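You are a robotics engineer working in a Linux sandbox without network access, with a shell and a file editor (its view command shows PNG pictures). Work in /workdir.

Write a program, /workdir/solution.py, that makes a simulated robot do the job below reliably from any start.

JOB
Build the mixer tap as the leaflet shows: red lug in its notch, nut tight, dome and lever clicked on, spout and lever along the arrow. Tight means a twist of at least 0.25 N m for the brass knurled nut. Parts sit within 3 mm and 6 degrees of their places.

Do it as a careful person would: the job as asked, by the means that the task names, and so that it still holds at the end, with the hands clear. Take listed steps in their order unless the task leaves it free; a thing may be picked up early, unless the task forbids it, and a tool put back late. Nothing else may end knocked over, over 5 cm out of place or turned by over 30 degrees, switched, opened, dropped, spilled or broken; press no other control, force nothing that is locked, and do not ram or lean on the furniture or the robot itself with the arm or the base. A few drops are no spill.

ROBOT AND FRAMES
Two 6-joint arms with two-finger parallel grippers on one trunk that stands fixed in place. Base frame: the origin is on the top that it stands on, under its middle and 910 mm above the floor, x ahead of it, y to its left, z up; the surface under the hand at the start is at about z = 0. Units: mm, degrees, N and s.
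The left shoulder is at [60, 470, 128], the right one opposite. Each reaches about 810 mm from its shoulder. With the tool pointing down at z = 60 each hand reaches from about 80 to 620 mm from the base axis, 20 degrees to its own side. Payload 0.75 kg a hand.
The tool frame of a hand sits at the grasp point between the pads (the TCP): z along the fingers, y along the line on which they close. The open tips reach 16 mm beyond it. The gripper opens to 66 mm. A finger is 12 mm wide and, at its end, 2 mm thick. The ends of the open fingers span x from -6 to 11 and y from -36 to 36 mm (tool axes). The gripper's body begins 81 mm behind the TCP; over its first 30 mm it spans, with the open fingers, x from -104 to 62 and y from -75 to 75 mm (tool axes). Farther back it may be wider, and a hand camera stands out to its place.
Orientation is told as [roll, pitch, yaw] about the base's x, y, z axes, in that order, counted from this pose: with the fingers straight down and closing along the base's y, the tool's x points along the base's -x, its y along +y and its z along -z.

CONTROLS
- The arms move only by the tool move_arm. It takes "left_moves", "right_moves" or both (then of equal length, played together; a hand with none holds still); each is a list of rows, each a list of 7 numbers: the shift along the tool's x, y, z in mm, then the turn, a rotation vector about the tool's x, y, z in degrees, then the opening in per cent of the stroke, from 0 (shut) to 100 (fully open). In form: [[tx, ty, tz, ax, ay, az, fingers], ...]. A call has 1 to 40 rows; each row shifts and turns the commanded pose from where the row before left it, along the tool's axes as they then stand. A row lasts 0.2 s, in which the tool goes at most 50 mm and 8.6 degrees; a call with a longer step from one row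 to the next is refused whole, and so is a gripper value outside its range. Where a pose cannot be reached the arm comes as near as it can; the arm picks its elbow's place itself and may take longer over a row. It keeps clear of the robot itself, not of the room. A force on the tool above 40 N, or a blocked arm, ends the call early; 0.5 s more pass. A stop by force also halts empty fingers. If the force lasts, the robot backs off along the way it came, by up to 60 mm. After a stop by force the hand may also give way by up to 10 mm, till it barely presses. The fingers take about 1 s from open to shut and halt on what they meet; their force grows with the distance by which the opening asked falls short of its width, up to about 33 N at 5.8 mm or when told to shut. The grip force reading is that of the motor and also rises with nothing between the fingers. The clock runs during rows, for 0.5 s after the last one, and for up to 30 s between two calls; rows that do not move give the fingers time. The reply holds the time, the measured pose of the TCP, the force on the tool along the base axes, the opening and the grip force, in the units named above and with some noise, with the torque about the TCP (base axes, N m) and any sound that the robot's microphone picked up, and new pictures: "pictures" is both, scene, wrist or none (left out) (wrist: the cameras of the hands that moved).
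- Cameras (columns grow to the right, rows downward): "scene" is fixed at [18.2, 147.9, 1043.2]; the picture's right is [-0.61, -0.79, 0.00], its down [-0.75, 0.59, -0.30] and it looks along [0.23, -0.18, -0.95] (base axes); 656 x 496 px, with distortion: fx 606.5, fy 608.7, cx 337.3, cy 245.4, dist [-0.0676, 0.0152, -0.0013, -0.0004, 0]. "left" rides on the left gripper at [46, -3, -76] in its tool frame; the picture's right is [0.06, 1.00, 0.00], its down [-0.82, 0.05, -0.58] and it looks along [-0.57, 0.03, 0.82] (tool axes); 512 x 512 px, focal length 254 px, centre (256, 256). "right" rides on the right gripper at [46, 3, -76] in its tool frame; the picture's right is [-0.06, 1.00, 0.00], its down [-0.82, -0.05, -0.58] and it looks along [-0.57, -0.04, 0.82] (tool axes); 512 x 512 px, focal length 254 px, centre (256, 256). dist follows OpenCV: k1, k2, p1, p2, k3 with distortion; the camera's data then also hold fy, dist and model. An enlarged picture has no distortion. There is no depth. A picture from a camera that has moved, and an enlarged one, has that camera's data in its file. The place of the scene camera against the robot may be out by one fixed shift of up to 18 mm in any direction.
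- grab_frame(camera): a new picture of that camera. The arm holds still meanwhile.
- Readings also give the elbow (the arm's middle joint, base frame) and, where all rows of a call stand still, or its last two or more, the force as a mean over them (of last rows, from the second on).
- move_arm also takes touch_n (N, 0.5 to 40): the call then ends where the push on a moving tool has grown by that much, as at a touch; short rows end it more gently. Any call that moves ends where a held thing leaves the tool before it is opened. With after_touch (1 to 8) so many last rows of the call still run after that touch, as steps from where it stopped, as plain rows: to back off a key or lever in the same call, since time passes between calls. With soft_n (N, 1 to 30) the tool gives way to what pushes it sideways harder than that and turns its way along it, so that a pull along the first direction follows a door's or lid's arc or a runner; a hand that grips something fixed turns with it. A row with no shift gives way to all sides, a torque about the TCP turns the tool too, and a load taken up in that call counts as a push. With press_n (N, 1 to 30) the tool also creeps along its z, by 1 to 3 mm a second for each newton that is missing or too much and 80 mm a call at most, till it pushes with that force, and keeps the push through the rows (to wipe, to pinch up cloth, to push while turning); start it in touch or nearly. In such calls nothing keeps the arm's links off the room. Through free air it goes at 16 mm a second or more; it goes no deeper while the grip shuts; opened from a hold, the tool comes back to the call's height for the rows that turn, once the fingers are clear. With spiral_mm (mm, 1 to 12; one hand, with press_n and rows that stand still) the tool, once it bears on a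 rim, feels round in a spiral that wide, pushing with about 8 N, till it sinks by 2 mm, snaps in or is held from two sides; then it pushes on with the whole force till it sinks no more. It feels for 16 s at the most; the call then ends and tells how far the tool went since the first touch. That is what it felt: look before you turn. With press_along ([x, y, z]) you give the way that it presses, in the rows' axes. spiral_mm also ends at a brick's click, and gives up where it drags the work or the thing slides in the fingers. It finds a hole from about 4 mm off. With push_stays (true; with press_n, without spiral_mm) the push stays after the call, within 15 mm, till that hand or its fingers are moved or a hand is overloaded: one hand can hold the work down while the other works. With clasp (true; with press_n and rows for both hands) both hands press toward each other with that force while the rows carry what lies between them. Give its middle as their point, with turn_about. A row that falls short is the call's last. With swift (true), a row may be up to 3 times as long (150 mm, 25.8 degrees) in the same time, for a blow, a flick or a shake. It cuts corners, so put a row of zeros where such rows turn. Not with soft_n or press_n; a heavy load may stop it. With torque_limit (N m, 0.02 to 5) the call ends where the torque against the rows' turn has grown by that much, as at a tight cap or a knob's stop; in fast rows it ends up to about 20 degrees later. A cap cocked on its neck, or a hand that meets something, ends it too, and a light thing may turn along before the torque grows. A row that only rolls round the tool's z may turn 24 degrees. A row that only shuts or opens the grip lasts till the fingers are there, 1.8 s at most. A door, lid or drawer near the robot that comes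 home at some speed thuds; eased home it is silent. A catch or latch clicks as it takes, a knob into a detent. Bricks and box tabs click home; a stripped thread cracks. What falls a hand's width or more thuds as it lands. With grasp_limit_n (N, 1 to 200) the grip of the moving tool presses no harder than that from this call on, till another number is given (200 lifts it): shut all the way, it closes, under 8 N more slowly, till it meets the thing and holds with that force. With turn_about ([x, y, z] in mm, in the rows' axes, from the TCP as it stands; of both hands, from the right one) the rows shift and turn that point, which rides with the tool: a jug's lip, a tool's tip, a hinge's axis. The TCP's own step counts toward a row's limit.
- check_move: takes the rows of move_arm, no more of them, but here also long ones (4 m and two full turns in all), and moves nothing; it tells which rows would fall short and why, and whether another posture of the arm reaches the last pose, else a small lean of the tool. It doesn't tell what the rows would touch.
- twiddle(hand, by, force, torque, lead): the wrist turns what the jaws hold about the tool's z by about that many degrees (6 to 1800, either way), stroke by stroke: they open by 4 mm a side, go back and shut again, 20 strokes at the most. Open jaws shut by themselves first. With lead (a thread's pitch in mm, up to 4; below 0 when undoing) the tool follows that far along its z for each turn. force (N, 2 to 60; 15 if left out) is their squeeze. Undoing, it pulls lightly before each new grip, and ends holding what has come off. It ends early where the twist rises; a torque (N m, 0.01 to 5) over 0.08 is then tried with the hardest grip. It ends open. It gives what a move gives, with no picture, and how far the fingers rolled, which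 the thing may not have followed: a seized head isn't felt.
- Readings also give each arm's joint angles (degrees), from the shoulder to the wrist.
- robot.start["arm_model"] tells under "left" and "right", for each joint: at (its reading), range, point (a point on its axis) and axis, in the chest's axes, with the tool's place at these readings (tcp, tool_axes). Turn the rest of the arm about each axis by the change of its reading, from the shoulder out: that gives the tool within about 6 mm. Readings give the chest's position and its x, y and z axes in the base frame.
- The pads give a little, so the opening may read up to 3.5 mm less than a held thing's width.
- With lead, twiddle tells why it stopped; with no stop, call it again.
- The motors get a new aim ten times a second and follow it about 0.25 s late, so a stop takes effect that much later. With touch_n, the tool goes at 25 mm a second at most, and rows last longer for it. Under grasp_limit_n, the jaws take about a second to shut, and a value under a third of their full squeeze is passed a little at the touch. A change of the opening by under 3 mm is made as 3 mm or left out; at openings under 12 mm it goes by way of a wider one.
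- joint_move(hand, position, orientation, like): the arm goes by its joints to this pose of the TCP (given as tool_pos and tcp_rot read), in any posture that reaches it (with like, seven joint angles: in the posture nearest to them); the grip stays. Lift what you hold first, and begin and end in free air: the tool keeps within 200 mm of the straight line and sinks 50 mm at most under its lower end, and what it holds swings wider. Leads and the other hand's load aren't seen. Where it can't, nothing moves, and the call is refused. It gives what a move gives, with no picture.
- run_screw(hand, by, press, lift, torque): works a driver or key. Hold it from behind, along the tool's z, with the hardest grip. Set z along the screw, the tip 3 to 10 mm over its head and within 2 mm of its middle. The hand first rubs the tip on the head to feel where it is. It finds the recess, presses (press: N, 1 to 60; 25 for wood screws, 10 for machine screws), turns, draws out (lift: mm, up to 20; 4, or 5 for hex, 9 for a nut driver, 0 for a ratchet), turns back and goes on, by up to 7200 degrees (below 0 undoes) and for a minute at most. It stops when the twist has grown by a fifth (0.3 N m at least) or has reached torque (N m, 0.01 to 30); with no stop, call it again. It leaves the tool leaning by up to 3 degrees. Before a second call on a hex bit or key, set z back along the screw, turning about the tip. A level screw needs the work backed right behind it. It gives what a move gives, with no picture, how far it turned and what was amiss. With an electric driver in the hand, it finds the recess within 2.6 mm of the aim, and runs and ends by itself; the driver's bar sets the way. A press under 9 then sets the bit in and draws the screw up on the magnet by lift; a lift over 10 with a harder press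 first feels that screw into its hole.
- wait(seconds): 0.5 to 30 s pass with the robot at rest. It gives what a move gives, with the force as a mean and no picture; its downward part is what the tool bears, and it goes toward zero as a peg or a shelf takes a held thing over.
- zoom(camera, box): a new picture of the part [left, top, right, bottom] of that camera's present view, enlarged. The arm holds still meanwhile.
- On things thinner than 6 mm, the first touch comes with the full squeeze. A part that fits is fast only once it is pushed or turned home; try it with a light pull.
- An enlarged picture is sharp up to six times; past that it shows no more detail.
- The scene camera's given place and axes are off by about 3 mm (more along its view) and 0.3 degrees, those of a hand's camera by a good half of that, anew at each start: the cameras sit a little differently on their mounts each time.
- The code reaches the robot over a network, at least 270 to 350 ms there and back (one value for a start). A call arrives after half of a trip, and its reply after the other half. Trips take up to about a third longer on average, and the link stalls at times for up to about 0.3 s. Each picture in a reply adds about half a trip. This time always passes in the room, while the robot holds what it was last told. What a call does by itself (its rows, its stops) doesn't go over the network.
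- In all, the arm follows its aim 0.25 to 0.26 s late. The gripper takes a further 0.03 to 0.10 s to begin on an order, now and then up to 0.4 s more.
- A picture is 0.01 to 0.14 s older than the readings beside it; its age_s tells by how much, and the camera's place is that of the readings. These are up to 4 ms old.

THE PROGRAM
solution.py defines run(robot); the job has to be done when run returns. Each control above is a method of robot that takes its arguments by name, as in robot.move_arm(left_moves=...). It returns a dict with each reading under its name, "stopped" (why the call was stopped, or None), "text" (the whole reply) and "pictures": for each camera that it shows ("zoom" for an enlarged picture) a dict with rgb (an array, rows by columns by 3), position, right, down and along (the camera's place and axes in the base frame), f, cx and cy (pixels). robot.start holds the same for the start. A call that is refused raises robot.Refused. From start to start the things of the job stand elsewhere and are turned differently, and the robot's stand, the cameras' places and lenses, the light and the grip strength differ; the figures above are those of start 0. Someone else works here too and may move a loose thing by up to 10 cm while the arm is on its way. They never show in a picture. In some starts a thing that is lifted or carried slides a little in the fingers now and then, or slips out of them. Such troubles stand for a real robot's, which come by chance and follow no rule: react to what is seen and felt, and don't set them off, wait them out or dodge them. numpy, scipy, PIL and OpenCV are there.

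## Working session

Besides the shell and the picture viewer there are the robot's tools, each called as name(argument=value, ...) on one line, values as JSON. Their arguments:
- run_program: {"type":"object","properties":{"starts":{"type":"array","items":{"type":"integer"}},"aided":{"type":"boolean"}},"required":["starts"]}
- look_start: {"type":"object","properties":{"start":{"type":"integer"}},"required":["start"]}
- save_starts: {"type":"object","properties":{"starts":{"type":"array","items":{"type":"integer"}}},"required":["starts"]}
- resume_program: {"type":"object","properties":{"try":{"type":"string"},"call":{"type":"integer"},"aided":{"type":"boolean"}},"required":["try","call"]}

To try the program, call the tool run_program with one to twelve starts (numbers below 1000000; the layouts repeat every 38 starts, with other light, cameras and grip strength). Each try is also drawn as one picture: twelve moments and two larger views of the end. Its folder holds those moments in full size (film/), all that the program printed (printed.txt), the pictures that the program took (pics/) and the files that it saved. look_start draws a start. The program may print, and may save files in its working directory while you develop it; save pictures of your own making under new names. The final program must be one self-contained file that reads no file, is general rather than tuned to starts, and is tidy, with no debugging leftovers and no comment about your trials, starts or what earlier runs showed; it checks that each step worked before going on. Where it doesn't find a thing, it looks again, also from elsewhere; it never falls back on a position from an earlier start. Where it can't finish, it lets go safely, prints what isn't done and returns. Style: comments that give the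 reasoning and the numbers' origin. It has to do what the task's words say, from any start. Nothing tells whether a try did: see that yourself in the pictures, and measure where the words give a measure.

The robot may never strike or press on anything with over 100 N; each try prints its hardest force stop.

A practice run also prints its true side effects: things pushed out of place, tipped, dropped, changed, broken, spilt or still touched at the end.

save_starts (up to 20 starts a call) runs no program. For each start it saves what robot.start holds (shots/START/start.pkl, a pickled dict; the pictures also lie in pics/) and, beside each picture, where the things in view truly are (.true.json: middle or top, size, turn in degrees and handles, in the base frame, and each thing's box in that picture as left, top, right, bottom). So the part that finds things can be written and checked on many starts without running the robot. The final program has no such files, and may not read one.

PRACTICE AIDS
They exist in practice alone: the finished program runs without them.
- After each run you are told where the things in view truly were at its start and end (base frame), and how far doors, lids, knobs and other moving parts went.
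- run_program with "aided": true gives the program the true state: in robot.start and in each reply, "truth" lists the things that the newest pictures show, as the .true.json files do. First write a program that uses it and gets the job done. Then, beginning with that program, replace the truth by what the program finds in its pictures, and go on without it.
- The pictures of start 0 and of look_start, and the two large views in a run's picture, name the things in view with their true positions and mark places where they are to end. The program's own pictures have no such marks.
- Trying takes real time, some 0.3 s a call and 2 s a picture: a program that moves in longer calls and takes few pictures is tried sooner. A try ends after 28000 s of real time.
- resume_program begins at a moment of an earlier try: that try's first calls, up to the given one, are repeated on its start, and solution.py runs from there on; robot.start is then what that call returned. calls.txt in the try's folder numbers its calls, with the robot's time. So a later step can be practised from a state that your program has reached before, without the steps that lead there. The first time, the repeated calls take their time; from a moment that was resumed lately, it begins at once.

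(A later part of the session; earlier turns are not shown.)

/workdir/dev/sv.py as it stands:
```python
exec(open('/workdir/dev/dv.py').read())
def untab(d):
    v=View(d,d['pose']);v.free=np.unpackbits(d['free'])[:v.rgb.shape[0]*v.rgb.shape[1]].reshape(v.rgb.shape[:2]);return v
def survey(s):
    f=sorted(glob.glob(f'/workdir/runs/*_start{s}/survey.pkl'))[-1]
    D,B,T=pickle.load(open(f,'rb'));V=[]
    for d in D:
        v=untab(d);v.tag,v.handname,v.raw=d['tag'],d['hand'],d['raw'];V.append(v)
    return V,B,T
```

```bash
cd /workdir; cat src/a_doc* src/d_arm*
```

```text
"""Builds the mixer tap: spout, cartridge, nut, dome and lever, in the leaflet's order.

Everything is found with the hand cameras, by fitting the edges of measured shapes to pictures.
The block, seen from several sides, first tells each arm's errors. Each part is then seen again in
the fingers and over the tap, lowered with a light push, and made fast: pushed until it clicks, or
turned until the twist is there. A look after every step decides on the next one.
"""
# ---------------------------------------------------------------------------------------------
# The arms
# ---------------------------------------------------------------------------------------------
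DOWN = frame(axes=np.diag([-1.0, 1.0, -1.0]))  # the tool's axes at roll = pitch = yaw = 0
STROKE = 66.0
WRIST_TO_TOOL = np.array([[0.0, 0, 1], [0, 1, 0], [-1, 0, 0]])


def _about(k, degrees):
    c, s = np.cos(np.radians(degrees)), np.sin(np.radians(degrees))
    i, j = (k + 1) % 3, (k + 2) % 3
    axes = np.eye(3)
    axes[i, i], axes[i, j], axes[j, i], axes[j, j] = c, -s, s, c
    return axes


class Linkage:
    """Kinematics of one arm, from the robot's arm model: waist, shoulder, elbow and a wrist
    whose three axes meet. The left arm's waist and rolls count the other way round."""

    MOVING = [0, 1, 3, 4, 5, 6]  # the model's third joint is fixed

    def __init__(self, model, chest):
        points = np.array(model["point"], float) + chest
        self.shoulder, elbow, wrist = points[1], points[3], points[5]
        self.upper = np.linalg.norm(elbow - self.shoulder)
        self.fore = np.linalg.norm(wrist - elbow)
        self.hand = np.linalg.norm(np.add(model["tcp"], chest) - wrist)
        self.crank = angle_between(elbow - self.shoulder, Z) * np.sign(
            np.cross(Z, elbow - self.shoulder) @ model["axis"][1]) - model["at"][1]
        self.sense = np.sign(model["axis"][0][2])
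        self.limits = np.array(model["range"], float)[self.MOVING].T

    def joints(self, q):
        """Elbow, wrist and the tool's pose."""
        plane = _about(2, self.sense * q[0])
        elbow = self.shoulder + self.upper * (plane @ _about(1, q[1] + self.crank))[:, 2]
        fore = plane @ _about(1, q[1] + q[2] - 90)
        wrist = elbow + self.fore * fore[:, 0]
        axes = fore @ _about(0, self.sense * q[3]) @ _about(1, q[4]) @ _about(0, self.sense * q[5])
        return elbow, wrist, frame(wrist + self.hand * axes[:, 0], axes @ WRIST_TO_TOOL)

    def tool(self, q):
        return self.joints(q)[2]

    def solve(self, pose, near=None):
        """Joint angles for a pose, limits aside, or None beyond reach. The wrist bends downward,
        unless angles are given to stay near to."""
        out = pose[:3, 3] - self.hand * pose[:3, 2] - self.shoulder
        span = np.linalg.norm(out)
        if not abs(self.upper - self.fore) + 1 < span < self.upper + self.fore - 1:
            return None
        lift = np.arccos((span ** 2 + self.upper ** 2 - self.fore ** 2) / (2 * span * self.upper))
        bend = np.arccos((span ** 2 - self.upper ** 2 - self.fore ** 2) / (2 * self.fore * self.upper))
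        lean = angle_between(out, Z) - np.degrees(lift)
        q = np.array([self.sense * bearing(out), lean - self.crank, np.degrees(bend) + self.crank])
        rest = (_about(2, bearing(out)) @ _about(1, q[1] + q[2] - 90)).T @ pose[:3, :3] @ WRIST_TO_TOOL.T
        ways = [np.r_[q, self.sense * bearing((-s * rest[2, 0], s * rest[1, 0])),
                      s * angle_between(rest[:, 0], X),
                      self.sense * bearing((s * rest[0, 2], s * rest[0, 1]))] for s in (1, -1)]
        if near is None:
            return ways[0]
        return min((near + wrap(way - near) for way in ways), key=lambda way: np.abs(way - near).sum())

    def margin(self, q):
        """Degrees to the nearest joint limit."""
        return -1.0 if q is None else min((q - self.limits[0]).min(), (self.limits[1] - q).min())


def steps_along(poses, speed, spin):
    """Shifts and turns, as move_arm takes them, that lead through the poses in straight lines."""
    steps = []
    for a, b in zip(poses, poses[1:]):
        way = untwist(inv(a) @ b)
        n = int(max(np.linalg.norm(way[:3]) / speed, np.linalg.norm(way[3:]) / spin)) + 1
        steps += [np.r_[carry(turn(way[3:], -k / n), way[:3]), way[3:]] / n for k in range(n)]
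    return steps


def finger_edges(gap):
    """Outline of the fingers as the hand's camera sees it, in the tool's axes. The corners were
    triangulated from pictures at several openings."""
    wires = []
    for side in (1, -1):
        back, nose, tip, heel, root = [(x, side * (gap / 2 + y), z) for x, y, z in (
            (19.5, 25.9, -39), (8.25, 1.9, 16), (8.25, 0, 15.9), (-1.5, 0, 15.8), (-27.5, 7.9, -55))]
        wires += [Wire([back, nose]), Wire([tip, heel], 2.0), Wire([heel, root])]
    return wires


class Trouble(Exception):
    """A step has gone wrong; it may be tried again."""


class Missing(Trouble):
    """The thing of this name is not where it should be."""

    def __str__(self):
        return f"the {self.args[0]} is not where it should be"


class Lost(Exception):
    """The job cannot go on."""


class Hand:
    """One arm with its gripper and camera. All poses are true ones: the joints' zero errors and
    the camera's seat, once measured, are applied to the readings and taken off the commands."""

    # A joint stays behind its command, by friction. These degrees are a good half of what small
    # moves show: the rest creeps away, and too much would make the corrections overshoot.
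    DRAG = np.array([0.08, 0.38, 0.22, 0.05, 0.08, 0.05])

    def __init__(self, robot, name):
        self.robot, self.name = robot, name
        self.side = 1 if name == "left" else -1
        self.links = Linkage(robot.start["arm_model"][name], robot.start["chest position"][2] * Z)
        self.park = self.links.solve(shift(300, 470 * self.side, 300) @ DOWN)
        self.zero = np.zeros(6)
        self.lag = np.zeros(6)
        self.opening = STROKE
        self.load = None  # name of the part in the fingers
        self.hold = None  # its pose in the tool's axes
        self.grasp = None  # how it was taken
        self.snaps = 0  # how many were heard so far
        self.barred = []  # poses that this arm has failed to get to
        self.read(robot.start)
        # The camera's place as the task gives it. A picture's stated pose is this one, carried by
        # the readings, plus a fixed error; so a picture also tells the readings of its moment.
        self.nominal = frame_zx((46.46, -2.78 * self.side, -76.1),
                                (-0.574, 0.0343 * self.side, 0.8181), (0.0597 * self.side, 0.9982, 0))
        self.mount = self.nominal
        stated = View(robot.start["pictures"][name]).pose
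        carried = self.links.tool(self.q) @ self.nominal
        self.stated_error = carried[:3, 3] - stated[:3, 3], carried[:3, :3] @ stated[:3, :3].T

    def read(self, reply):
        self.reply = reply
        self.gap = reply[self.name + "_finger_gap"]
        self.force = np.array(reply.get(self.name + "_mean force", reply[self.name + "_force"]))
        self.torque = np.array(reply[self.name + "_wrist_torque"])
        self.snaps += bool(re.search("heard:.*(snap|click)", reply["text"]))
        axes = Rotation.from_euler("xyz", reply[self.name + "_tcp_rot"], degrees=True).as_matrix()
        self.q = np.array(reply[self.name + "_joint angles"])[Linkage.MOVING]
        self._refine(frame(reply[self.name + "_tool_pos"], axes) @ DOWN)

    def _refine(self, pose):
        """The pose is read more finely than the joints (0.1 degree is 0.7 mm at arm's length)."""
        q = self.links.solve(pose, self.q)
        if q is not None and np.abs(q - self.q).max() < 2:
            self.q = q

    @property
    def joints(self):
        return self.q + self.zero

    @property
    def pose(self):
        return self.links.tool(self.joints)

    @property
    def swung(self):
        """Whether the held part leans so differently from the grasp that the planned room is no guide."""
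        return angle_between(self.hold[:3, 2], self.grasp.tool[2, :3]) > 15

    def move(self, steps, **options):
        """Rows of shifts and turns, at the present opening. Gives the reason of a stop, or None."""
        rows = np.column_stack([steps, np.full(len(steps), 100 * self.opening / STROKE)])
        for part in np.array_split(rows, (len(rows) + 39) // 40):
            self.read(self.robot.move_arm(**{self.name + "_moves": part.tolist()}, **options))
            heard(self)  #DBG
            if self.reply["stopped"]:
                self.lag = np.zeros(6)
                return self.reply["stopped"]
        return None

    def follow(self, path, speed=35.0, spin=8.0, drag=DRAG, **options):
        """Go through these joint angles, speed mm and spin degrees a row at most. Each joint is
        told to go on by its drag. Gives True where a limit among the options ended the move."""
        here, lag, aims = self.q, self.lag, [self.q + self.lag]
        for q in path:
            way = q - self.zero - here
            lag = np.where(np.abs(way) > 0.07, np.sign(way) * drag, lag)
            here = q - self.zero
            aims.append(here + lag)
        steps = steps_along([self.links.tool(q) for q in aims], speed, spin)
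        stopped = self.move(steps + [np.zeros(6)], **options)
        if stopped and not (options and "grew" in stopped):
            raise Trouble(stopped)
        if not stopped:
            self.lag = np.clip(aims[-1] - self.q, -self.DRAG, self.DRAG)
        goal = self.links.tool(path[-1])
        if "out of reach" in self.reply["text"] and np.linalg.norm(untwist(inv(goal) @ self.pose)) > 6:
            self.barred.append(goal)
            raise Trouble("the robot keeps its arm from going there")
        return bool(stopped)

    def line(self, goal, speed=10.0, **options):
        """Go to a pose in a straight line."""
        path = straight(self.links, self.joints, goal, speed, speed / 3)
        if path is None:
            raise Trouble("a pose is out of reach")
        return self.follow(path, speed * 1.6, min(speed / 2, 8), **options)

    def settle(self, goal, within=1.0, point=(0, 0, 0)):
        """Correct by the readings until a point that rides with the tool is where the goal has
        it. Height counts a third. The joints move in steps of up to 1 mm, so it may take tries.
        A force beyond the joints' friction means that something is in the way."""
        for _ in range(8):
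            miss = np.r_[(carry(self.pose, point) - carry(goal, point)) * [1, 1, 0.33],
                         0.7 * rotvec(inv(goal) @ self.pose)]
            if np.linalg.norm(miss) < within or np.linalg.norm(self.force) > 20:
                break
            self.line(goal, 6.0)

    def rise(self, mm):
        """Straight up. A hand that has been pressing starts late, so the readings are checked."""
        goal = shift(z=mm) @ self.pose
        self.line(goal, 8)
        self.settle(goal, 2.5)

    def press(self, way, newtons, rows, turned=0.0, **options):
        """Push along a direction of the base frame, turning by so many degrees about it."""
        along = self.links.tool(self.q)[:3, :3].T @ way
        self.move([np.r_[0, 0, 0, along * turned / rows]] * rows, press_n=float(newtons),
                  press_along=along.tolist(), **options)
        self.lag = np.zeros(6)

    def grip(self, opening):
        self.opening = opening
        if self.move(np.zeros((3, 6))):
            self.move(np.zeros((3, 6)))  # a stop by force halts the fingers, and takes the load off

    def look(self, points=None, border=6.0):
        """A picture; with points, an enlarged one that holds them and a border (mm) round them."""
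        if points is None:
            return self.view(self.robot.grab_frame(camera=self.name)["pictures"][self.name])
        local = carry(inv(self.pose @ self.mount), points)
        local = np.vstack([local + border * way for way in (X, -X, Y, -Y, Z, -Z)])
        pixels = np.clip(256 + 254 * local[:, :2] / np.maximum(local[:, 2:], 20), 0, 512)
        half = int(np.clip(np.ptp(pixels, axis=0).max() / 2, 48, 256))
        u, v = np.clip((pixels.min(0) + pixels.max(0)) / 2, half, 512 - half).astype(int).tolist()
        box = [u - half, v - half, u + half, v + half]
        return self.view(self.robot.zoom(camera=self.name, box=box)["pictures"]["zoom"])

    def view(self, picture):
        stated = View(picture).pose
        offset, axes = self.stated_error
        self._refine(frame(stated[:3, 3] + offset, axes @ stated[:3, :3]) @ inv(self.nominal))
        view = View(picture, self.pose @ self.mount)
        view.hand, view.q = self, self.q
        for side in (1, -1):
            # Each finger's outline, 2 mm generous, continued out of the picture.
            outline = [(x, side * (self.gap / 2 + y), z) for x, y, z in (
                (10, -2, 18), (21, 26, -37), (31, 26, -45), (31, 150, -45), (-60, 150, -70),
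                (-60, 8, -70), (-28, 6, -55), (-3, -2, 17))]
            cv2.fillPoly(view.free, [view.project(carry(self.pose, outline)).astype(np.int32)], 0)
        return view


def straight(links, q, goal, speed, spin):
    """Joint angles along the straight line from the posture q to a pose, or None."""
    start = links.tool(q)
    way = untwist(inv(start) @ goal)
    n = int(max(np.linalg.norm(way[:3]) / speed, np.linalg.norm(way[3:]) / spin)) + 1
    path = [q]
    for k in range(1, n + 1):
        path.append(links.solve(start @ twist(way * k / n), path[-1]))
        if links.margin(path[-1]) < 0:
            return None
    return path[1:]


def swing(links, q, goal, speed=28.0, spin=7.0):
    """Joint angles of an even move of all joints, in steps that fit into one row each."""
    poses = [links.tool(q + (goal - q) * k / 8) for k in range(9)]
    steps = np.array([untwist(inv(a) @ b) for a, b in zip(poses, poses[1:])])
    n = int(8.5 * max(np.linalg.norm(steps[:, :3], axis=1).max() / speed,
                      np.linalg.norm(steps[:, 3:], axis=1).max() / spin)) + 1
    return [q + (goal - q) * k / n for k in range(1, n + 1)]
```

```bash
cd /workdir; cat src/e_parts* src/g_room*; cat dev/leaf4.py
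```

```text
# ---------------------------------------------------------------------------------------------
# The parts, as measured in enlarged pictures from several sides. Each has its origin in the
# middle of its underside and its z along the tap's axis; arrow, spout and blade point along x.
# ---------------------------------------------------------------------------------------------
def dot(x, y, z, radius):
    return Wire([(x, y, z) + radius * heading(a) for a in range(0, 361, 45)], 2.0, face=Z)


ARROW = [(x, y - 45.4, 0) for x, y in ((115.5, -3.8), (145, -3.8), (145, -13.7), (165.5, 0),
                                       (145, 13.7), (145, 3.8), (115.5, 3.8), (115.5, -3.8))]
TUBE = shift(26, 0, 28.3) @ turn(Y, 90 - 24.9)  # the spout's tube runs along this z
BLADE = shift(22, 0, 22.2) @ turn(Y, -12.1) @ shift(z=-2.6)  # the lever's blade runs along this x
NOZZLE = 185.3  # from the ring's axis
SHEET = turn(Y, 28)  # the leaflet leans back
SHAPES = {
    # The block's origin is on its top, under the brass body; the notch looks along -y.
    "block": [Box((-60, -80, -36.5), (180, 80, 0)), Wire(ARROW, 1.5, face=Z),
              Lathe([(29, 0, .5), (29, 7.2, .7), (27.5, 8.6, .5), (22, 8.61, .5)]),
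              Lathe([(22, 8.6, 0), (22, 16.6, .8), (22, 52.8, .8), (22, 64, .3), (21, 65, .5),
                     (21, 92.2, .7), (20.2, 93, .3)],
                    [(0, 8.6, 0), (0, 64.2, 0), (19, 64.21, .5), (19, 93, 1)])],
    "spout": [Lathe([(27.2, 0, 1), (27.2, 54, 1)], [(22.7, 0, 1.2), (22.7, 54, 1.2)], outline=.7),
              Lathe([(9.7, 0, 0), (9.7, 162, 0)], at=TUBE, outline=.7),
              Lathe([(11.4, 69.5, .8), (11.4, 77.2, .4), (12.7, 79.2, .4), (12.7, 112.7, .8),
                     (9.6, 115.7, .8)], at=shift(NOZZLE), outline=.7)],
    # Barrel with its blue foot, collar, square stem, red lug and the red stripe over it.
    "cartridge": [Lathe([(17.6, 0, .7), (17.6, 12, 1.5), (17.6, 39, .3), (16.6, 40, .3)]),
                  Lathe([(12.1, 40, .6), (12.1, 47.2, .3), (11.3, 48, .3)]),
                  Box((-4.5, -4.5, 48), (4.5, 4.5, 65.2), 1.2),
                  Box((-3.5, -21, 21.5), (3.5, -17, 27.8), 1.5),
                  Box((-2, -17.9, 27.8), (2, -12, 40.3), 1.5)],
    "nut": [Lathe([(24.2, 0, 1), (24.35, 27.4, .6), (23.75, 28, 1)],
                  [(21.9, 0, 1), (21.9, 24.5, 0), (13.45, 24.51, .6), (13.45, 27.5, .7),
                   (13.95, 28, 1)], outline=.7)],
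    "dome": [Lathe([(27.6, 0, .7), (27.5, 44, 0), (27.3, 46.2, 0), (23.5, 52.6, 0), (16.01, 54.5, 0)],
                   [(25.3, 0, 1), (25.3, 41.5, 0), (16, 49.5, .6), (16, 54.5, 1.5)], outline=.7)],
    "lever": [Lathe([(22.5, 0, .7), (22.5, 20.9, 1), (19.5, 24, .6)], outline=.4),
              Box((0, -9, -2.6), (76.4, 9, 2.6), at=BLADE),
              dot(8, 5, 24, 2.35), dot(8, -5, 24, 2.35)],
    # The leaflet with its printed grid. It may be found a column off, so the room that is kept
    # for it, with that under its fold, is 110 mm wider on either side.
    "leaflet": [Box((0, -210, 0), (3, 210, 300), at=SHEET)]
    + [Wire(carry(SHEET, [(0, y, 8), (0, y, 272)])) for y in range(-200, 201, 100)]
    + [Wire(carry(SHEET, [(0, -200, z), (0, 200, z)])) for z in (8, 140, 272)],
    "leaflet's room": [Box((-5, -320, 0), (3, 320, 300), at=SHEET), Box((45, -320, 0), (190, 320, 90))],
    "post": [Box((-20, -20, 0), (20, 20, 68))],  # of the spout's rest
}
SKINS = {name: skin_of(shapes) for name, shapes in SHAPES.items()}
BLOCK_TOP = 66.0


# ---------------------------------------------------------------------------------------------
# Keeping clear: the hand and arm as balls, the room as solids
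# ---------------------------------------------------------------------------------------------
# Rows of x, y, z, radius in the tool's axes; a finger's y counts from its pad.
FINGER = np.array([(x, y, z, r) for xs, y, z, r in (
    ((-1, 4, 8), 1.5, 14.5, 1.5), ((-3, 3, 8), 3, 7, 3), ((-3, 7), 5, -3, 5), ((-6, 7), 8, -16, 8),
    ((-10, 7), 14, -33, 12), ((-14, 6), 20, -55, 16)) for x in xs])
GRIPPER = np.array([(x, y, -99, 20) for x in (-25, 8, 42) for y in (-57, -20, 20, 57)]
                   + [(46, 0, -80, 16), (-55, 0, -103, 22), (-84, 0, -105, 26), (-90, 0, -130, 26)]
                   + [(0, 0, z, 45) for z in (-135, -170, -200)])
# The trunk with its foot, and the arms' bases, as wide as the robot itself keeps its arms off them.
FIXTURES = [Lathe([(54, 0, 0), (54, 55, 0)]), Lathe([(25, 0, 0), (25, 900, 0)])] + [
    Lathe([(radius, 0, 0), (radius, top, 0)], at=shift(60, y))
    for y in (470, -470) for radius, top in ((110, 70), (75, 170))]
BOARD_TOP = 9.0


def hand_balls(tool, gap):
    finger = FINGER + [0, gap / 2, 0, 0]
    balls = np.vstack([finger, finger * [1, -1, 1, 1], GRIPPER])
    balls[:, :3] = carry(tool, balls[:, :3])
    return balls


def arm_balls(hand, q, gap):
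    elbow, wrist, tool = hand.links.joints(q)
    return np.vstack([hand_balls(tool, gap), np.column_stack([np.linspace(elbow, wrist, 6), np.full(6, 42)])])


def load_balls(name, pose):
    return np.column_stack([carry(pose, SKINS[name]), np.zeros(len(SKINS[name]))])


class Room:
    """Where things are, as far as is known, and how freely an arm moves among them."""

    def __init__(self, hands):
        self.hands = hands
        self.poses = {}

    def solids(self, but=()):
        return FIXTURES + [shape for name, pose in self.poses.items() if name not in but
                           for shape in placed(SHAPES[name], pose) if not isinstance(shape, Wire)]

    def gauge(self, hand, skip=(), floor=BOARD_TOP, at_tap=False):
        """A function that gives the clearance of each ball from all but the skipped things, and
        with at_tap, but for what stands on the tap's axis. Only one arm works at a time; the other
        one is parked."""
        other = self.hands[hand is self.hands[0]]
        beside = arm_balls(other, other.park, STROKE)[2 * len(FINGER) - 2:]
        shapes = self.solids([*skip, hand.load])
        if at_tap:
            shapes = [shape for shape in shapes if np.linalg.norm(
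                carry(inv(self.poses["block"]), skin_of([shape]))[:, :2], axis=1).max() > 40]
        solids = [(shape, inv(shape.at)) for shape in shapes]

        def clearance(balls):
            points = balls[..., :3]
            apart = (cdist(points.reshape(-1, 3), beside[:, :3]) - beside[:, 3]).min(1) - 15
            return np.min([points[..., 2] - floor, apart.reshape(points.shape[:-1])] + [
                shape.distance(carry(back, points)) for shape, back in solids], 0) - balls[..., 3]

        return clearance

    def route(self, hand, goal):
        """Joint angles of a way to the posture. Where the even swing is not clear by 25 mm (less
        near its ends, if they are tighter), it leads over postures with the arm raised."""
        clearance = self.gauge(hand)

        def free(path):
            balls = [arm_balls(hand, q, max(hand.gap, hand.opening)) for q in path]
            if hand.load:
                balls = [np.vstack([own, load_balls(hand.load, hand.links.tool(q) @ hand.hold)])
                         for own, q in zip(balls, path)]
            room = clearance(np.array(balls))
            return (room - np.minimum(np.minimum(room[0], room[-1]) - 2, 25)).min()

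        def raised(q, by):
            return np.clip(q + [0, -by, 0, 0, by * np.cos(np.radians(q[3])) / 2, 0],
                           hand.links.limits[0] + 5, hand.links.limits[1] - 5)

        best = -np.inf, None
        for first, last in sorted(itertools.product((0, 6, 14, 25, 40), repeat=2), key=sum):
            stops = [hand.joints, raised(hand.joints, first), raised(goal, last), goal]
            path = stops[:1]
            for stop in stops[1:]:
                if np.abs(stop - path[-1]).max() > 0.01:
                    path += swing(hand.links, path[-1], stop)
            best = max(best, (free(path), path[1:]), key=lambda found: found[0])
            if best[0] >= 0:
                break
        return best[1] if best[0] > -14 else None


def strain(links, q):
    """Cost of a posture: endless near a joint's limit, near full stretch, or with the wrist so
    straight that its two rolls line up."""
    if q is None:
        return np.inf
    spare = np.array([links.margin(q) - 3, q[2] - links.crank - 14, q[4] - 18])
    if spare.min() < 0:
        return np.inf
    return np.maximum(1 - spare / [15, 22, 20], 0) ** 2 @ [2, 4, 2] + (q[3] / 90) ** 2 + (q[5] / 200) ** 2


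exec(open('/workdir/dev/sv.py').read())
R={**pickle.load(open('/tmp/leaf0.pkl','rb')),**pickle.load(open('/tmp/leaf1.pkl','rb'))}
def profile(views,pose):
    along=np.arange(-400,401,5.0)
    points=carry(pose@SHEET,[[(0,y,z) for y in along] for z in range(10,130,6)])
    tot=cnt=0
    for view in views:
        px=view.project(points); c=np.log(sample(view.rgb,px)+5.0)
        face=unit(view.pose[:3,3]-points)@-(pose@SHEET)[:3,0]
        w=view.shows(px)*np.maximum(face,0)*(carry(inv(view.pose),points)[...,2]>20)
        tot=tot+(w*(c[...,2]-c[...,0])).sum(0); cnt=cnt+w.sum(0)
    return along,tot/np.maximum(cnt,1e-6),cnt
rows=[];errs=[]
for s,(G,P,_) in sorted(R.items()):
    D,B,_=pickle.load(open(f'/workdir/runs/{s}/survey2.pkl','rb'));V=[untab(d) for d in D]
    pose=shift(*P[:2,3])@turn(Z,yaw(P))
    y,b,c=profile(V,pose)
    offs=np.arange(-130,131,5)
    def step(o): 
        return sum(b[(np.abs(s_*(y-o)-190)<=18)].mean()-b[(np.abs(s_*(y-o)-230)<=18)].mean() for s_ in(1,-1))
    sc=np.array([step(o) for o in offs]);o=offs[sc.argmax()]
    e=(inv(G)@pose@shift(y=o))[1,3];errs.append((round(e),round(sc.max(),2),round(sc[np.abs(offs-o)>35].max(),2),round(c[(np.abs(np.abs(y-o)-210)<40)].min())))
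    rows.append(np.clip(255+b*300,0,255))
print(*errs)
Image.fromarray(np.array(rows).astype(np.uint8)).resize((161*5,len(rows)*8),0).save('/workdir/v/p.png')
```

```bash
cd /workdir; cat src/i_search* src/j_bench*
```

```text
# ---------------------------------------------------------------------------------------------
# Searching the top: all pictures are laid onto level planes, where a thing's edges coincide
# at their true height while shadows and things at other heights blur
# ---------------------------------------------------------------------------------------------
CELL, LEVEL = 2.5, 6.0
UPRIGHT, OVER, SIDE, FLANK = np.eye(4), turn(X, 180), turn(X, 90), turn(X, -90)
# How each thing may lie, and the steps in which its heading is tried (some 4 mm at its far end).
STANCES = {
    "block": [(UPRIGHT, 3)], "leaflet": [(UPRIGHT, 2)], "post": [(UPRIGHT, 10)],
    "spout": [(UPRIGHT, 4), (SIDE @ turn(Z, -4), 4), (FLANK @ turn(Z, 4), 4)],
    "cartridge": [(UPRIGHT, 360), (SIDE, 12)],
    "nut": [(UPRIGHT, 360), (OVER, 360), (SIDE, 15)],
    "dome": [(UPRIGHT, 360), (OVER, 360), (SIDE, 12)],
    "lever": [(UPRIGHT, 8), (OVER @ turn(Y, 7), 8), (SIDE @ turn(Z, -8), 8), (FLANK @ turn(Z, 8), 8)],
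}


def middle_of(name, pose):
    return carry(pose, (SKINS[name].min(0) + SKINS[name].max(0)) / 2)


def resting(name, stance, floor):
    """The thing in this stance on a level floor, its middle over the origin."""
    x, y, _ = middle_of(name, stance)
    return shift(-x, -y, floor - carry(stance, SKINS[name])[:, 2].min()) @ stance


class Ground:
    """The edges of many views over a patch of the top, between two corners."""

    def __init__(self, views, low, high):
        self.views, self.low = views, np.array(low, float)
        axes = [np.arange(a, b, CELL) for a, b in zip(low, high)]
        self.cells = np.stack(np.meshgrid(*axes, [0.0], indexing="ij"), -1)[:, :, 0]
        self.logs = [cv2.GaussianBlur(np.log(view.rgb.astype(np.float32) + 25), (0, 0), 0.7)
                     for view in views]
        self.levels = {}

    def level(self, k):
        """Evidence of an edge (per cent) in each of 8 directions, at the k-th height. Directions are
        averaged as doubled angles, in which those that disagree cancel. Steep views count most."""
        if k not in self.levels:
            points = self.cells + k * LEVEL * Z
            total, cover = 0, 0.3
            for view, image in zip(self.views, self.logs):
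                pixels = view.project(points)
                weight = cv2.erode(view.shows(pixels).astype(np.uint8), np.ones((5, 5))) * np.maximum(
                    unit(view.pose[:3, 3] - points)[..., 2], 0).astype(np.float32) ** 4
                flat = sample(image, pixels)
                gx, gy = (cv2.Sobel(flat, -1, j, 1 - j, scale=0.25) for j in (0, 1))
                xx, yy, xy = (cv2.transform(g, np.full((1, 3), 1 / 3)) for g in (gx * gx, gy * gy, gx * gy))
                total = total + weight * (xx - yy + 2j * xy) / (xx + yy + 0.12 ** 2)
                cover = cover + weight
            self.levels[k] = [np.pad(np.round(100 * np.real(total / cover * np.exp(-1j * np.pi * d / 4))), 110)
                              .astype(np.int8) for d in range(8)]
        return self.levels[k]

    def match(self, name, pose, headings):
        """For each cell the best score of the thing's edges, as seen from above, and its heading.
        The edges are grouped by direction and by end, and the groups' roots are averaged: one
        strong line is then worth little unless the rest shows as well."""
        points, tangents, weights, _ = seen_edges(placed(SHAPES[name], pose), 2000 * Z, 3.0)
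        normals = bearing(tangents.T) + 90
        kinds = np.round(normals / 45) % 4 + 4 * (points[:, np.ptp(points[:, :2], axis=0).argmax()] > 0)
        groups = [np.cumsum(weights * (kinds == kind) * (np.abs(tangents[:, 2]) < 0.7)) for kind in range(8)]
        groups = [np.searchsorted(sums, (np.arange(12) + 0.5) * sums[-1] / 12) for sums in groups if sums[-1] > 3]
        rows, columns = self.cells.shape[:2]
        best, best_heading = np.full((2, rows, columns), -1, np.float32)
        for angle in headings:
            spots = np.round(carry(turn(Z, angle), points) / [CELL, CELL, LEVEL]).astype(int) + [110, 110, 0]
            directions = np.round((normals + angle) / 22.5).astype(int) % 8
            score = 0
            for group in groups:
                part = np.zeros((rows, columns), np.int16)
                for (i, j, k), d in zip(spots[group], directions[group]):
                    part += self.level(k)[d][i:i + rows, j:j + columns]
                score = score + np.sqrt(np.clip(part / np.float32(1200), 0, 0.5))
            best_heading[score > best] = angle
            best = np.maximum(best, score)
        return (best / len(groups)) ** 2, best_heading

    def peaks(self, name, floors, solids, count):
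        """Likely poses: the best few of each stance, floor and half turn that are clear of the
        solids. The half turns are kept apart because a long thing looks much alike either way."""
        for (stance, step), floor in itertools.product(STANCES[name], floors):
            pose = resting(name, stance, floor)
            clear = clear_of(solids, self.cells + middle_of(name, pose)) > 8
            for first in range(-90, 270, max(step, 180)):
                score, angles = self.match(name, pose, range(first, first + 180, step))
                score *= clear & (score >= cv2.dilate(score, np.ones((13, 13))))
                for at in zip(*np.unravel_index(np.argsort(-score, None)[:count], score.shape)):
                    if score[at] > 0.05:
                        yield frame(self.cells[at]) @ turn(Z, angles[at]) @ pose

    def candidates(self, name, floors, solids, count=3):
        """The likely poses, each fitted to the seven pictures that show it best; best fit first."""
        fits = []
        for pose in self.peaks(name, floors, solids, count):
            middle = middle_of(name, pose)
            views = best_views(self.views, middle, 7)
            fit = fit_shape(SHAPES[name], views, pose, doubt(5, (12, 12, 8), inv(pose) @ frame(middle)),
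                            reach=9, step=3, others=solids, slack=1.1)
            if clear_of(solids, carry(fit.pose, SKINS[name])).min() > -9:
                fits.append(fit)
        return sorted(fits, key=lambda fit: -fit.merit)


def best_views(views, point, count):
    """Those that show the point from nearest and steepest."""
    views = [view for view in views if view.shows(view.project(point))]
    return sorted(views, key=lambda view: ((view.pose[:3, 3] - point) ** 2).sum()
                  / max(view.pose[2, 3] - point[2], 1))[:count]


def redness(views, points, solids):
    """For each row of points, how strongly red the visible ones look: 0 to 1."""
    total, count = 0, 1.0
    for view in views:
        pixels = view.project(points)
        shown = view.shows(pixels) & ~hidden_by(solids, points.reshape(-1, 3), view.pose[:3, 3]).reshape(
            points.shape[:-1])
        colour = np.log(sample(view.rgb, pixels) + 25.0)
        # Red over green, in the logarithm, counts from 0.3 on: wood has 0.2.
        total = total + (shown * np.clip((colour[..., 0] - colour[..., 1] - 0.3) / 0.3, 0, 1)).sum(-1)
        count = count + shown.sum(-1)
    return total / count


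def lug_turned(views, pose, solids):
    """The cartridge's pose turned about its axis to where its lug and stripe look reddest, and
    how red that is."""
    marks = [(0, -21.2, 24.5), (0, -19.5, 28), (0, -18.2, 31), (0, -18.2, 36), (0, -16, 40.6), (0, -14, 40.6)]
    turns = [pose @ turn(Z, a) for a in range(0, 360, 3)]
    solids = solids + placed(SHAPES["cartridge"][:3], pose)
    red = redness(views, np.array([carry(turned, marks) for turned in turns]), solids)
    red = sum(np.roll(red, k) for k in range(-2, 3)) / 5
    return turns[np.argmax(red)], red.max()


def recognise(name, views, poses, solids):
    """The best fit in close views, from these poses. Each is also tried overturned, tipped
    as over the board's edge, and toppled. The cartridge is first fitted by its round portions alone."""
    shapes = SHAPES[name][:2] if name == "cartridge" else SHAPES[name]
    own = frame(middle_of(name, np.eye(4)))
    tips = [np.eye(4)] + [turn(heading(a), 22) for a in range(0, 360, 60) if name != "spout"]
    fits = []
    topples = [(poses[0], turn(heading(a), 90)) for a in range(0, 180, 30) if name not in ("spout", "lever")]
    for (pose, tip), flip in itertools.product([*itertools.product(poses, tips), *topples], (UPRIGHT, OVER)):
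        middle = frame(middle_of(name, pose))
        start = middle @ tip @ inv(middle) @ pose @ own @ flip @ inv(own)
        fits.append(fit_shape(shapes, views, start, doubt(6, 9, own), reach=11, step=3,
                              others=solids, guesses=40, slack=0.4))
    # A survey may have a long part some way along its own tube or blade.
    for pose, along in itertools.product(poses, (-20, 0, 20) if name in ("spout", "lever") else ()):
        fits.append(fit_shape(shapes, views, pose @ shift(along), doubt(14, 9, own), reach=28, step=3,
                              others=solids, guesses=200, slack=0.4))
    # The cartridge's barrel fits either way up, but it cannot stand on its stem.
    best = max(fits, key=lambda fit: fit.merit * (name != "cartridge" or tilt(fit.pose) < 135))
    log('  recognise', name, [(round(float(f.score), 2), int(tilt(f.pose))) for f in sorted(fits, key=lambda f: -f.score)[:9]])  #DBG
    pose = best.pose
    if name == "cartridge":
        pose, red = lug_turned(views, pose, solids)
        log('  red', red)  #DBG
        if red < 0.15:  # the lug lies underneath
            best.pose = pose @ turn(Z, bearing(-pose[2, :2]) + 90)
            return best
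    fit = fit_shape(SHAPES[name], views, pose, doubt(2, 4, own), reach=3, others=solids, slack=0.4)
    fit.merit = max(fit.merit, best.merit)
    return fit
# ---------------------------------------------------------------------------------------------
# Getting about, and looking
# ---------------------------------------------------------------------------------------------
# Places on the left half of the top that a survey looks down on; each picture spans some
# 700 by 350 mm. The right hand takes their mirror images.
SURVEY = ((200, 390), (350, 300), (180, 190), (330, 90), (230, 0))
WIDER_SURVEY = ((250, 600), (450, 480), (450, 220), (270, 260), (60, 250), (380, 0), (120, 60))
FLOORS = (0, BOARD_TOP, BLOCK_TOP)  # what a part may fall onto
FOUND = 0.28  # right fits find 35 to 75 per cent of the edges, wrong ones under 25
# Two thirds of the merit that a part has in close views: chrome mirrors its surroundings, and a
# plain round thing fits other round things in part.
RECOGNISED = {"spout": 0.2, "cartridge": 0.32, "nut": 0.42, "dome": 0.4, "lever": 0.35}


class Bench:
    """Moves the hands through the room, and keeps what is known of it up to date."""

    def __init__(self, robot):
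        self.robot = robot
        self.hands = [Hand(robot, "left"), Hand(robot, "right")]
        self.room = Room(self.hands)
        self.poses = self.room.poses
        self.seated = {}  # the parts on the tap, and their poses in the block's axes
        self.troubles = 0  # after each one, close looks are taken from other sides

    def travel(self, hand, q):
        path = None if q is None else self.room.route(hand, q)
        if path is None:
            raise Trouble(f"the {hand.name} arm finds no clear way")
        if path:
            hand.follow(path)

    def parked(self, hand):
        return np.abs(hand.joints - hand.park).max() < 10

    def park(self, hand):
        if not self.parked(hand):
            self.travel(hand, hand.park)

    def go(self, hand, pose):
        self.park(self.hands[hand is self.hands[0]])
        self.travel(hand, None if pose is None else hand.links.solve(pose))

    def viewpoint(self, hand, points, distance, azimuth, slant, solids=(), taken=None):
        """Cost and pose of the best view near the wished one. The solids should not hide the
        points, and the line of sight should be 35 degrees from that of a pose already taken."""
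        reach = Reach(self.room, hand, margin=20)
        target = (points.min(0) + points.max(0)) / 2
        best = np.inf, None
        for wish, turned, slanted, farther in sorted(
                ((turned / 40) ** 2 + ((slanted - slant) / 15) ** 2 + farther / 40, turned, slanted, farther)
                for turned in range(-160, 181, 20) for slanted in range(0, 57, 8) for farther in (0, 50, 110)):
            if wish > min(best[0], 30):
                break
            pose = aimed(hand, target, distance + farther, azimuth + turned, slanted)
            cost = wish + reach.cost([pose])
            if cost < best[0]:
                eye = carry(pose, hand.mount[:3, 3])
                cost += 12 * hidden_by(solids, points, eye).mean()
                if taken is not None:
                    cost += max(35 - angle_between(eye - target, carry(taken, hand.mount[:3, 3]) - target), 0) / 2
                best = min(best, (cost, pose), key=lambda found: found[0])
        return best

    def survey(self, hand, places):
        """Pictures from high above these places."""
        views = []
        for x, y in places:
            pose = self.viewpoint(hand, np.array([[x, y, 0.0]]), 390, -90 * hand.side, 0)[1]
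            if pose is not None:
                self.go(hand, pose)
                views.append(hand.look())
        return views

    def close_views(self, points, distance, but, slant=24):
        """Two enlarged pictures of the points, from either side of the arm that sees them best.
        but names the things that the points belong to."""
        def wishes(hand):
            outward = bearing(points.mean(0) - hand.links.shoulder) + (0, 0, 35, -35, 70, -70)[self.troubles % 6]
            solids = self.room.solids(but)
            first = self.viewpoint(hand, points, distance, outward - 45, slant, solids)
            return first, self.viewpoint(hand, points, distance, outward + 45, slant, solids, first[1])

        # A hand that is at work already spares the swap of arms.
        hand, spots = min(((hand, wishes(hand)) for hand in self.hands), key=lambda option: sum(
            min(cost, 60) for cost, _ in option[1]) + 5 * self.parked(option[0]))
        views = []
        for _, pose in spots:
            if pose is not None:
                self.go(hand, pose)
                views.append(hand.look(points, 14))
        return views

    # -- the block ------------------------------------------------------------------------------
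    def set_block(self, pose):
        self.poses["block"] = pose
        self.poses.update({name: pose @ seat for name, seat in self.seated.items()})

    def tap(self, but=None):
        """The shapes of the block and of what is on it, in its axes."""
        return SHAPES["block"] + [shape for name, seat in self.seated.items() if name != but
                                  for shape in placed(SHAPES[name], seat)]

    def spot_block(self, views):
        """Finds the block in a survey. Each picture is fitted by itself, which allows for an
        arm whose errors are not yet known. Gives whether it is there."""
        best = FOUND, None
        for pose in Ground(views, (-20, -420), (560, 420)).peaks("block", [BLOCK_TOP - 36.5], FIXTURES, 3):
            fits = [fit_shape(self.tap(), [view], pose, doubt(8, 4, inv(pose) @ view.pose), reach=16,
                              step=4, guesses=60, slack=0.6) for view in best_views(views, pose[:3, 3], 3)]
            score = sum(fit.score * fit.seen for fit in fits) / (sum(fit.seen for fit in fits) + 300)
            best = max(best, (score, pose), key=lambda found: found[0])
        log('spot block', best[0], best[1] is not None and untwist(best[1]))  #DBG
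        if best[1] is not None:
            self.set_block(best[1])
        return best[1] is not None

    def find_block(self, hand):
        """Surveys until the block is found. Gives the pictures."""
        other = self.hands[hand is self.hands[0]]
        views = []
        for hand, places in itertools.product((hand, other), (SURVEY, WIDER_SURVEY)):
            fresh = self.survey(hand, [(x, y * hand.side) for x, y in places])
            views += fresh
            if self.spot_block(fresh):
                return views
        raise Trouble("the block is not to be seen")

    def sight_block(self, hand, earlier):
        """Pictures of the block from four sides, each with the block's fit in it."""
        block = self.poses["block"]
        target = carry(block, [(30, 0, 20)])
        outward = bearing(target[0] - hand.links.shoulder)
        views = []
        for aside, slant in ((-60, 24), (0, 28), (70, 24), (140, 0)):
            self.go(hand, self.viewpoint(hand, target, 290, outward + aside, slant)[1])
            views.append(hand.look())
        seat_camera(hand, [view for view in earlier + views if view.hand is hand])
        sightings = []
        for view in views:
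            view.pose = hand.links.tool(view.q + hand.zero) @ hand.mount
            cov = doubt(10, 4, inv(block) @ view.pose)
            fit = max((fit_shape(self.tap(), [view], start, cov, reach=reach, step=4, guesses=200)
                       for start, reach in ((block, 45), (block, 20), *((f.pose, 15) for _, f in sightings[-1:]))),
                      key=lambda fit: fit.score)
            fit = fit_shape(self.tap(), [view], fit.pose, cov, reach=3)
            log(' block', fit.score, untwist(inv(block) @ fit.pose))  #DBG
            if fit.score > 0.2:
                sightings.append((view, fit))
        return views, sightings

    def calibrate(self):
        """Finds the block, and by it each arm's errors. Gives all the pictures taken meanwhile."""
        views = [hand.view(self.robot.start["pictures"][hand.name]) for hand in self.hands]
        for hand in self.hands:
            self.park(hand)
        sightings = []
        for hand in self.hands:
            own = []
            for _ in range(3):
                views += self.find_block(hand)
                more, own = self.sight_block(hand, views)
                views += more
                if len(own) >= 3:
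                    break
            sightings += own
        block, misses = zero_joints(self.hands, sightings, self.poses["block"])
        block, misses = zero_joints(self.hands, [s for s, miss in zip(sightings, misses) if miss < 6], block)
        log('calibrated', untwist(block), misses, self.hands[0].zero, self.hands[1].zero)  #DBG
        self.set_block(block)
        for view in views:
            view.pose = view.hand.links.tool(view.q + view.hand.zero) @ view.hand.mount
        dump(views, block)  #DBG
        return views

    # -- loose things ---------------------------------------------------------------------------
    def map_room(self, views):
        """Notes where all loose things are. The plainest come first, so that their edges are not
        taken for those of the others. What isn't found now is searched for when it is needed."""
        facing = [fit for fit in Ground(views, (300, -450), (800, 450)).candidates("leaflet", [5], FIXTURES, 5)
                  if fit.pose[0, 0] > 0]
        if facing:
            pose = max(facing, key=lambda fit: fit.score).pose
            self.poses["leaflet's room"] = shift(*pose[:2, 3]) @ turn(Z, yaw(pose))
        low, high = (0, -540), (580, 540)
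        for name in ("spout", "nut", "dome", "cartridge", "lever"):
            self.confirm(name, views, low, high, (0, BOARD_TOP))
        if "spout" in self.poses and tilt(self.poses["spout"]) < 15:
            self.poses["post"] = self.poses["spout"] @ shift(NOZZLE)  # it bears the nozzle
        else:
            posts = self.candidates("post", views, low, high, [BOARD_TOP], 8)
            log('post', [(round(f.merit, 2), f.pose[:3, 3].round()) for f in posts[:3]])  #DBG
            if posts and posts[0].merit > 0.25:
                self.poses["post"] = posts[0].pose

    def candidates(self, name, views, low, high, floors, count=3):
        """Likely fits between two corners, with the leaflet and the parts already known masked."""
        known = [shape for other in (*GRIPS, "leaflet's room") if other != name and other in self.poses
                 for shape in placed(SHAPES[other], self.poses[other])]
        ground = Ground([view.without(known) for view in views], low, high)
        return ground.candidates(name, floors, self.room.solids([name, "post"]), count)

    def confirm(self, name, views, low, high, floors, strict=1.0):
        """Looks closely at the likeliest places between two corners until the part is recognised.
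        Gives whether it was."""
        fits = self.candidates(name, views, low, high, floors)
        for _ in range(4):
            if not fits:
                break
            place = middle_of(name, fits[0].pose)
            near = [np.linalg.norm(middle_of(name, fit.pose) - place) < 45 for fit in fits]
            if self.inspect(name, [fit.pose for fit in itertools.compress(fits, near)][:3], strict):
                return True
            fits = [fit for fit, done in zip(fits, near) if not done]
        return False

    def inspect(self, name, poses, strict=1.0):
        """Looks closely where the part may lie, and notes its pose if it does. Gives whether."""
        self.poses[name] = poses[0]
        points = np.vstack([carry(pose, SKINS[name]) for pose in poses])
        views = self.close_views(points, 280 if name == "spout" else 215, [name])
        fit = recognise(name, views, poses, self.room.solids([name, "post"]))
        log('inspect', name, fit.merit, fit.score, round(fit.seen), 'mid', middle_of(name, fit.pose).round(), 'tilt', round(tilt(fit.pose)), 'yaw', round(yaw(fit.pose)))  #DBG
        [keep('insp ' + name, view, [(name, fit.pose)]) for view in views]  #DBG
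        self.poses[name] = fit.pose
        if fit.merit < strict * RECOGNISED[name] or not self.borne(name):
            del self.poses[name]
        return name in self.poses

    def borne(self, name):
        """Whether a part can rest where it seems to be, give or take a good 10 mm. The leaflet's drawings
        and the corners of the board fit a part at times, but in the air or inside the top."""
        points = carry(self.poses[name], SKINS[name])
        bearers = self.room.solids([name, "leaflet's room"])
        lowest = points[:, 2].min()
        return lowest > -12 and (lowest < BOARD_TOP + 14 or clear_of(bearers, points).min() < 12)

    def search_near(self, name, place):
        hand = min(self.hands, key=lambda hand: np.linalg.norm(place - hand.links.shoulder))
        views = self.survey(hand, [(place + 100 * heading(a))[:2] for a in range(0, 360, 72)])
        return self.confirm(name, views, place[:2] - 230, place[:2] + 230, FLOORS)

    def search_all(self, name):
        views = []
        for places, strict in ((SURVEY, 1.0), (WIDER_SURVEY, 0.75)):
            self.troubles += 1
            for hand in sorted(self.hands, key=self.parked):
                views += self.survey(hand, [(x, y * hand.side) for x, y in places])
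            if self.confirm(name, views, (-80, -700), (640, 700), FLOORS, strict):
                return
        raise Lost(f"the {name} is nowhere to be seen")
```

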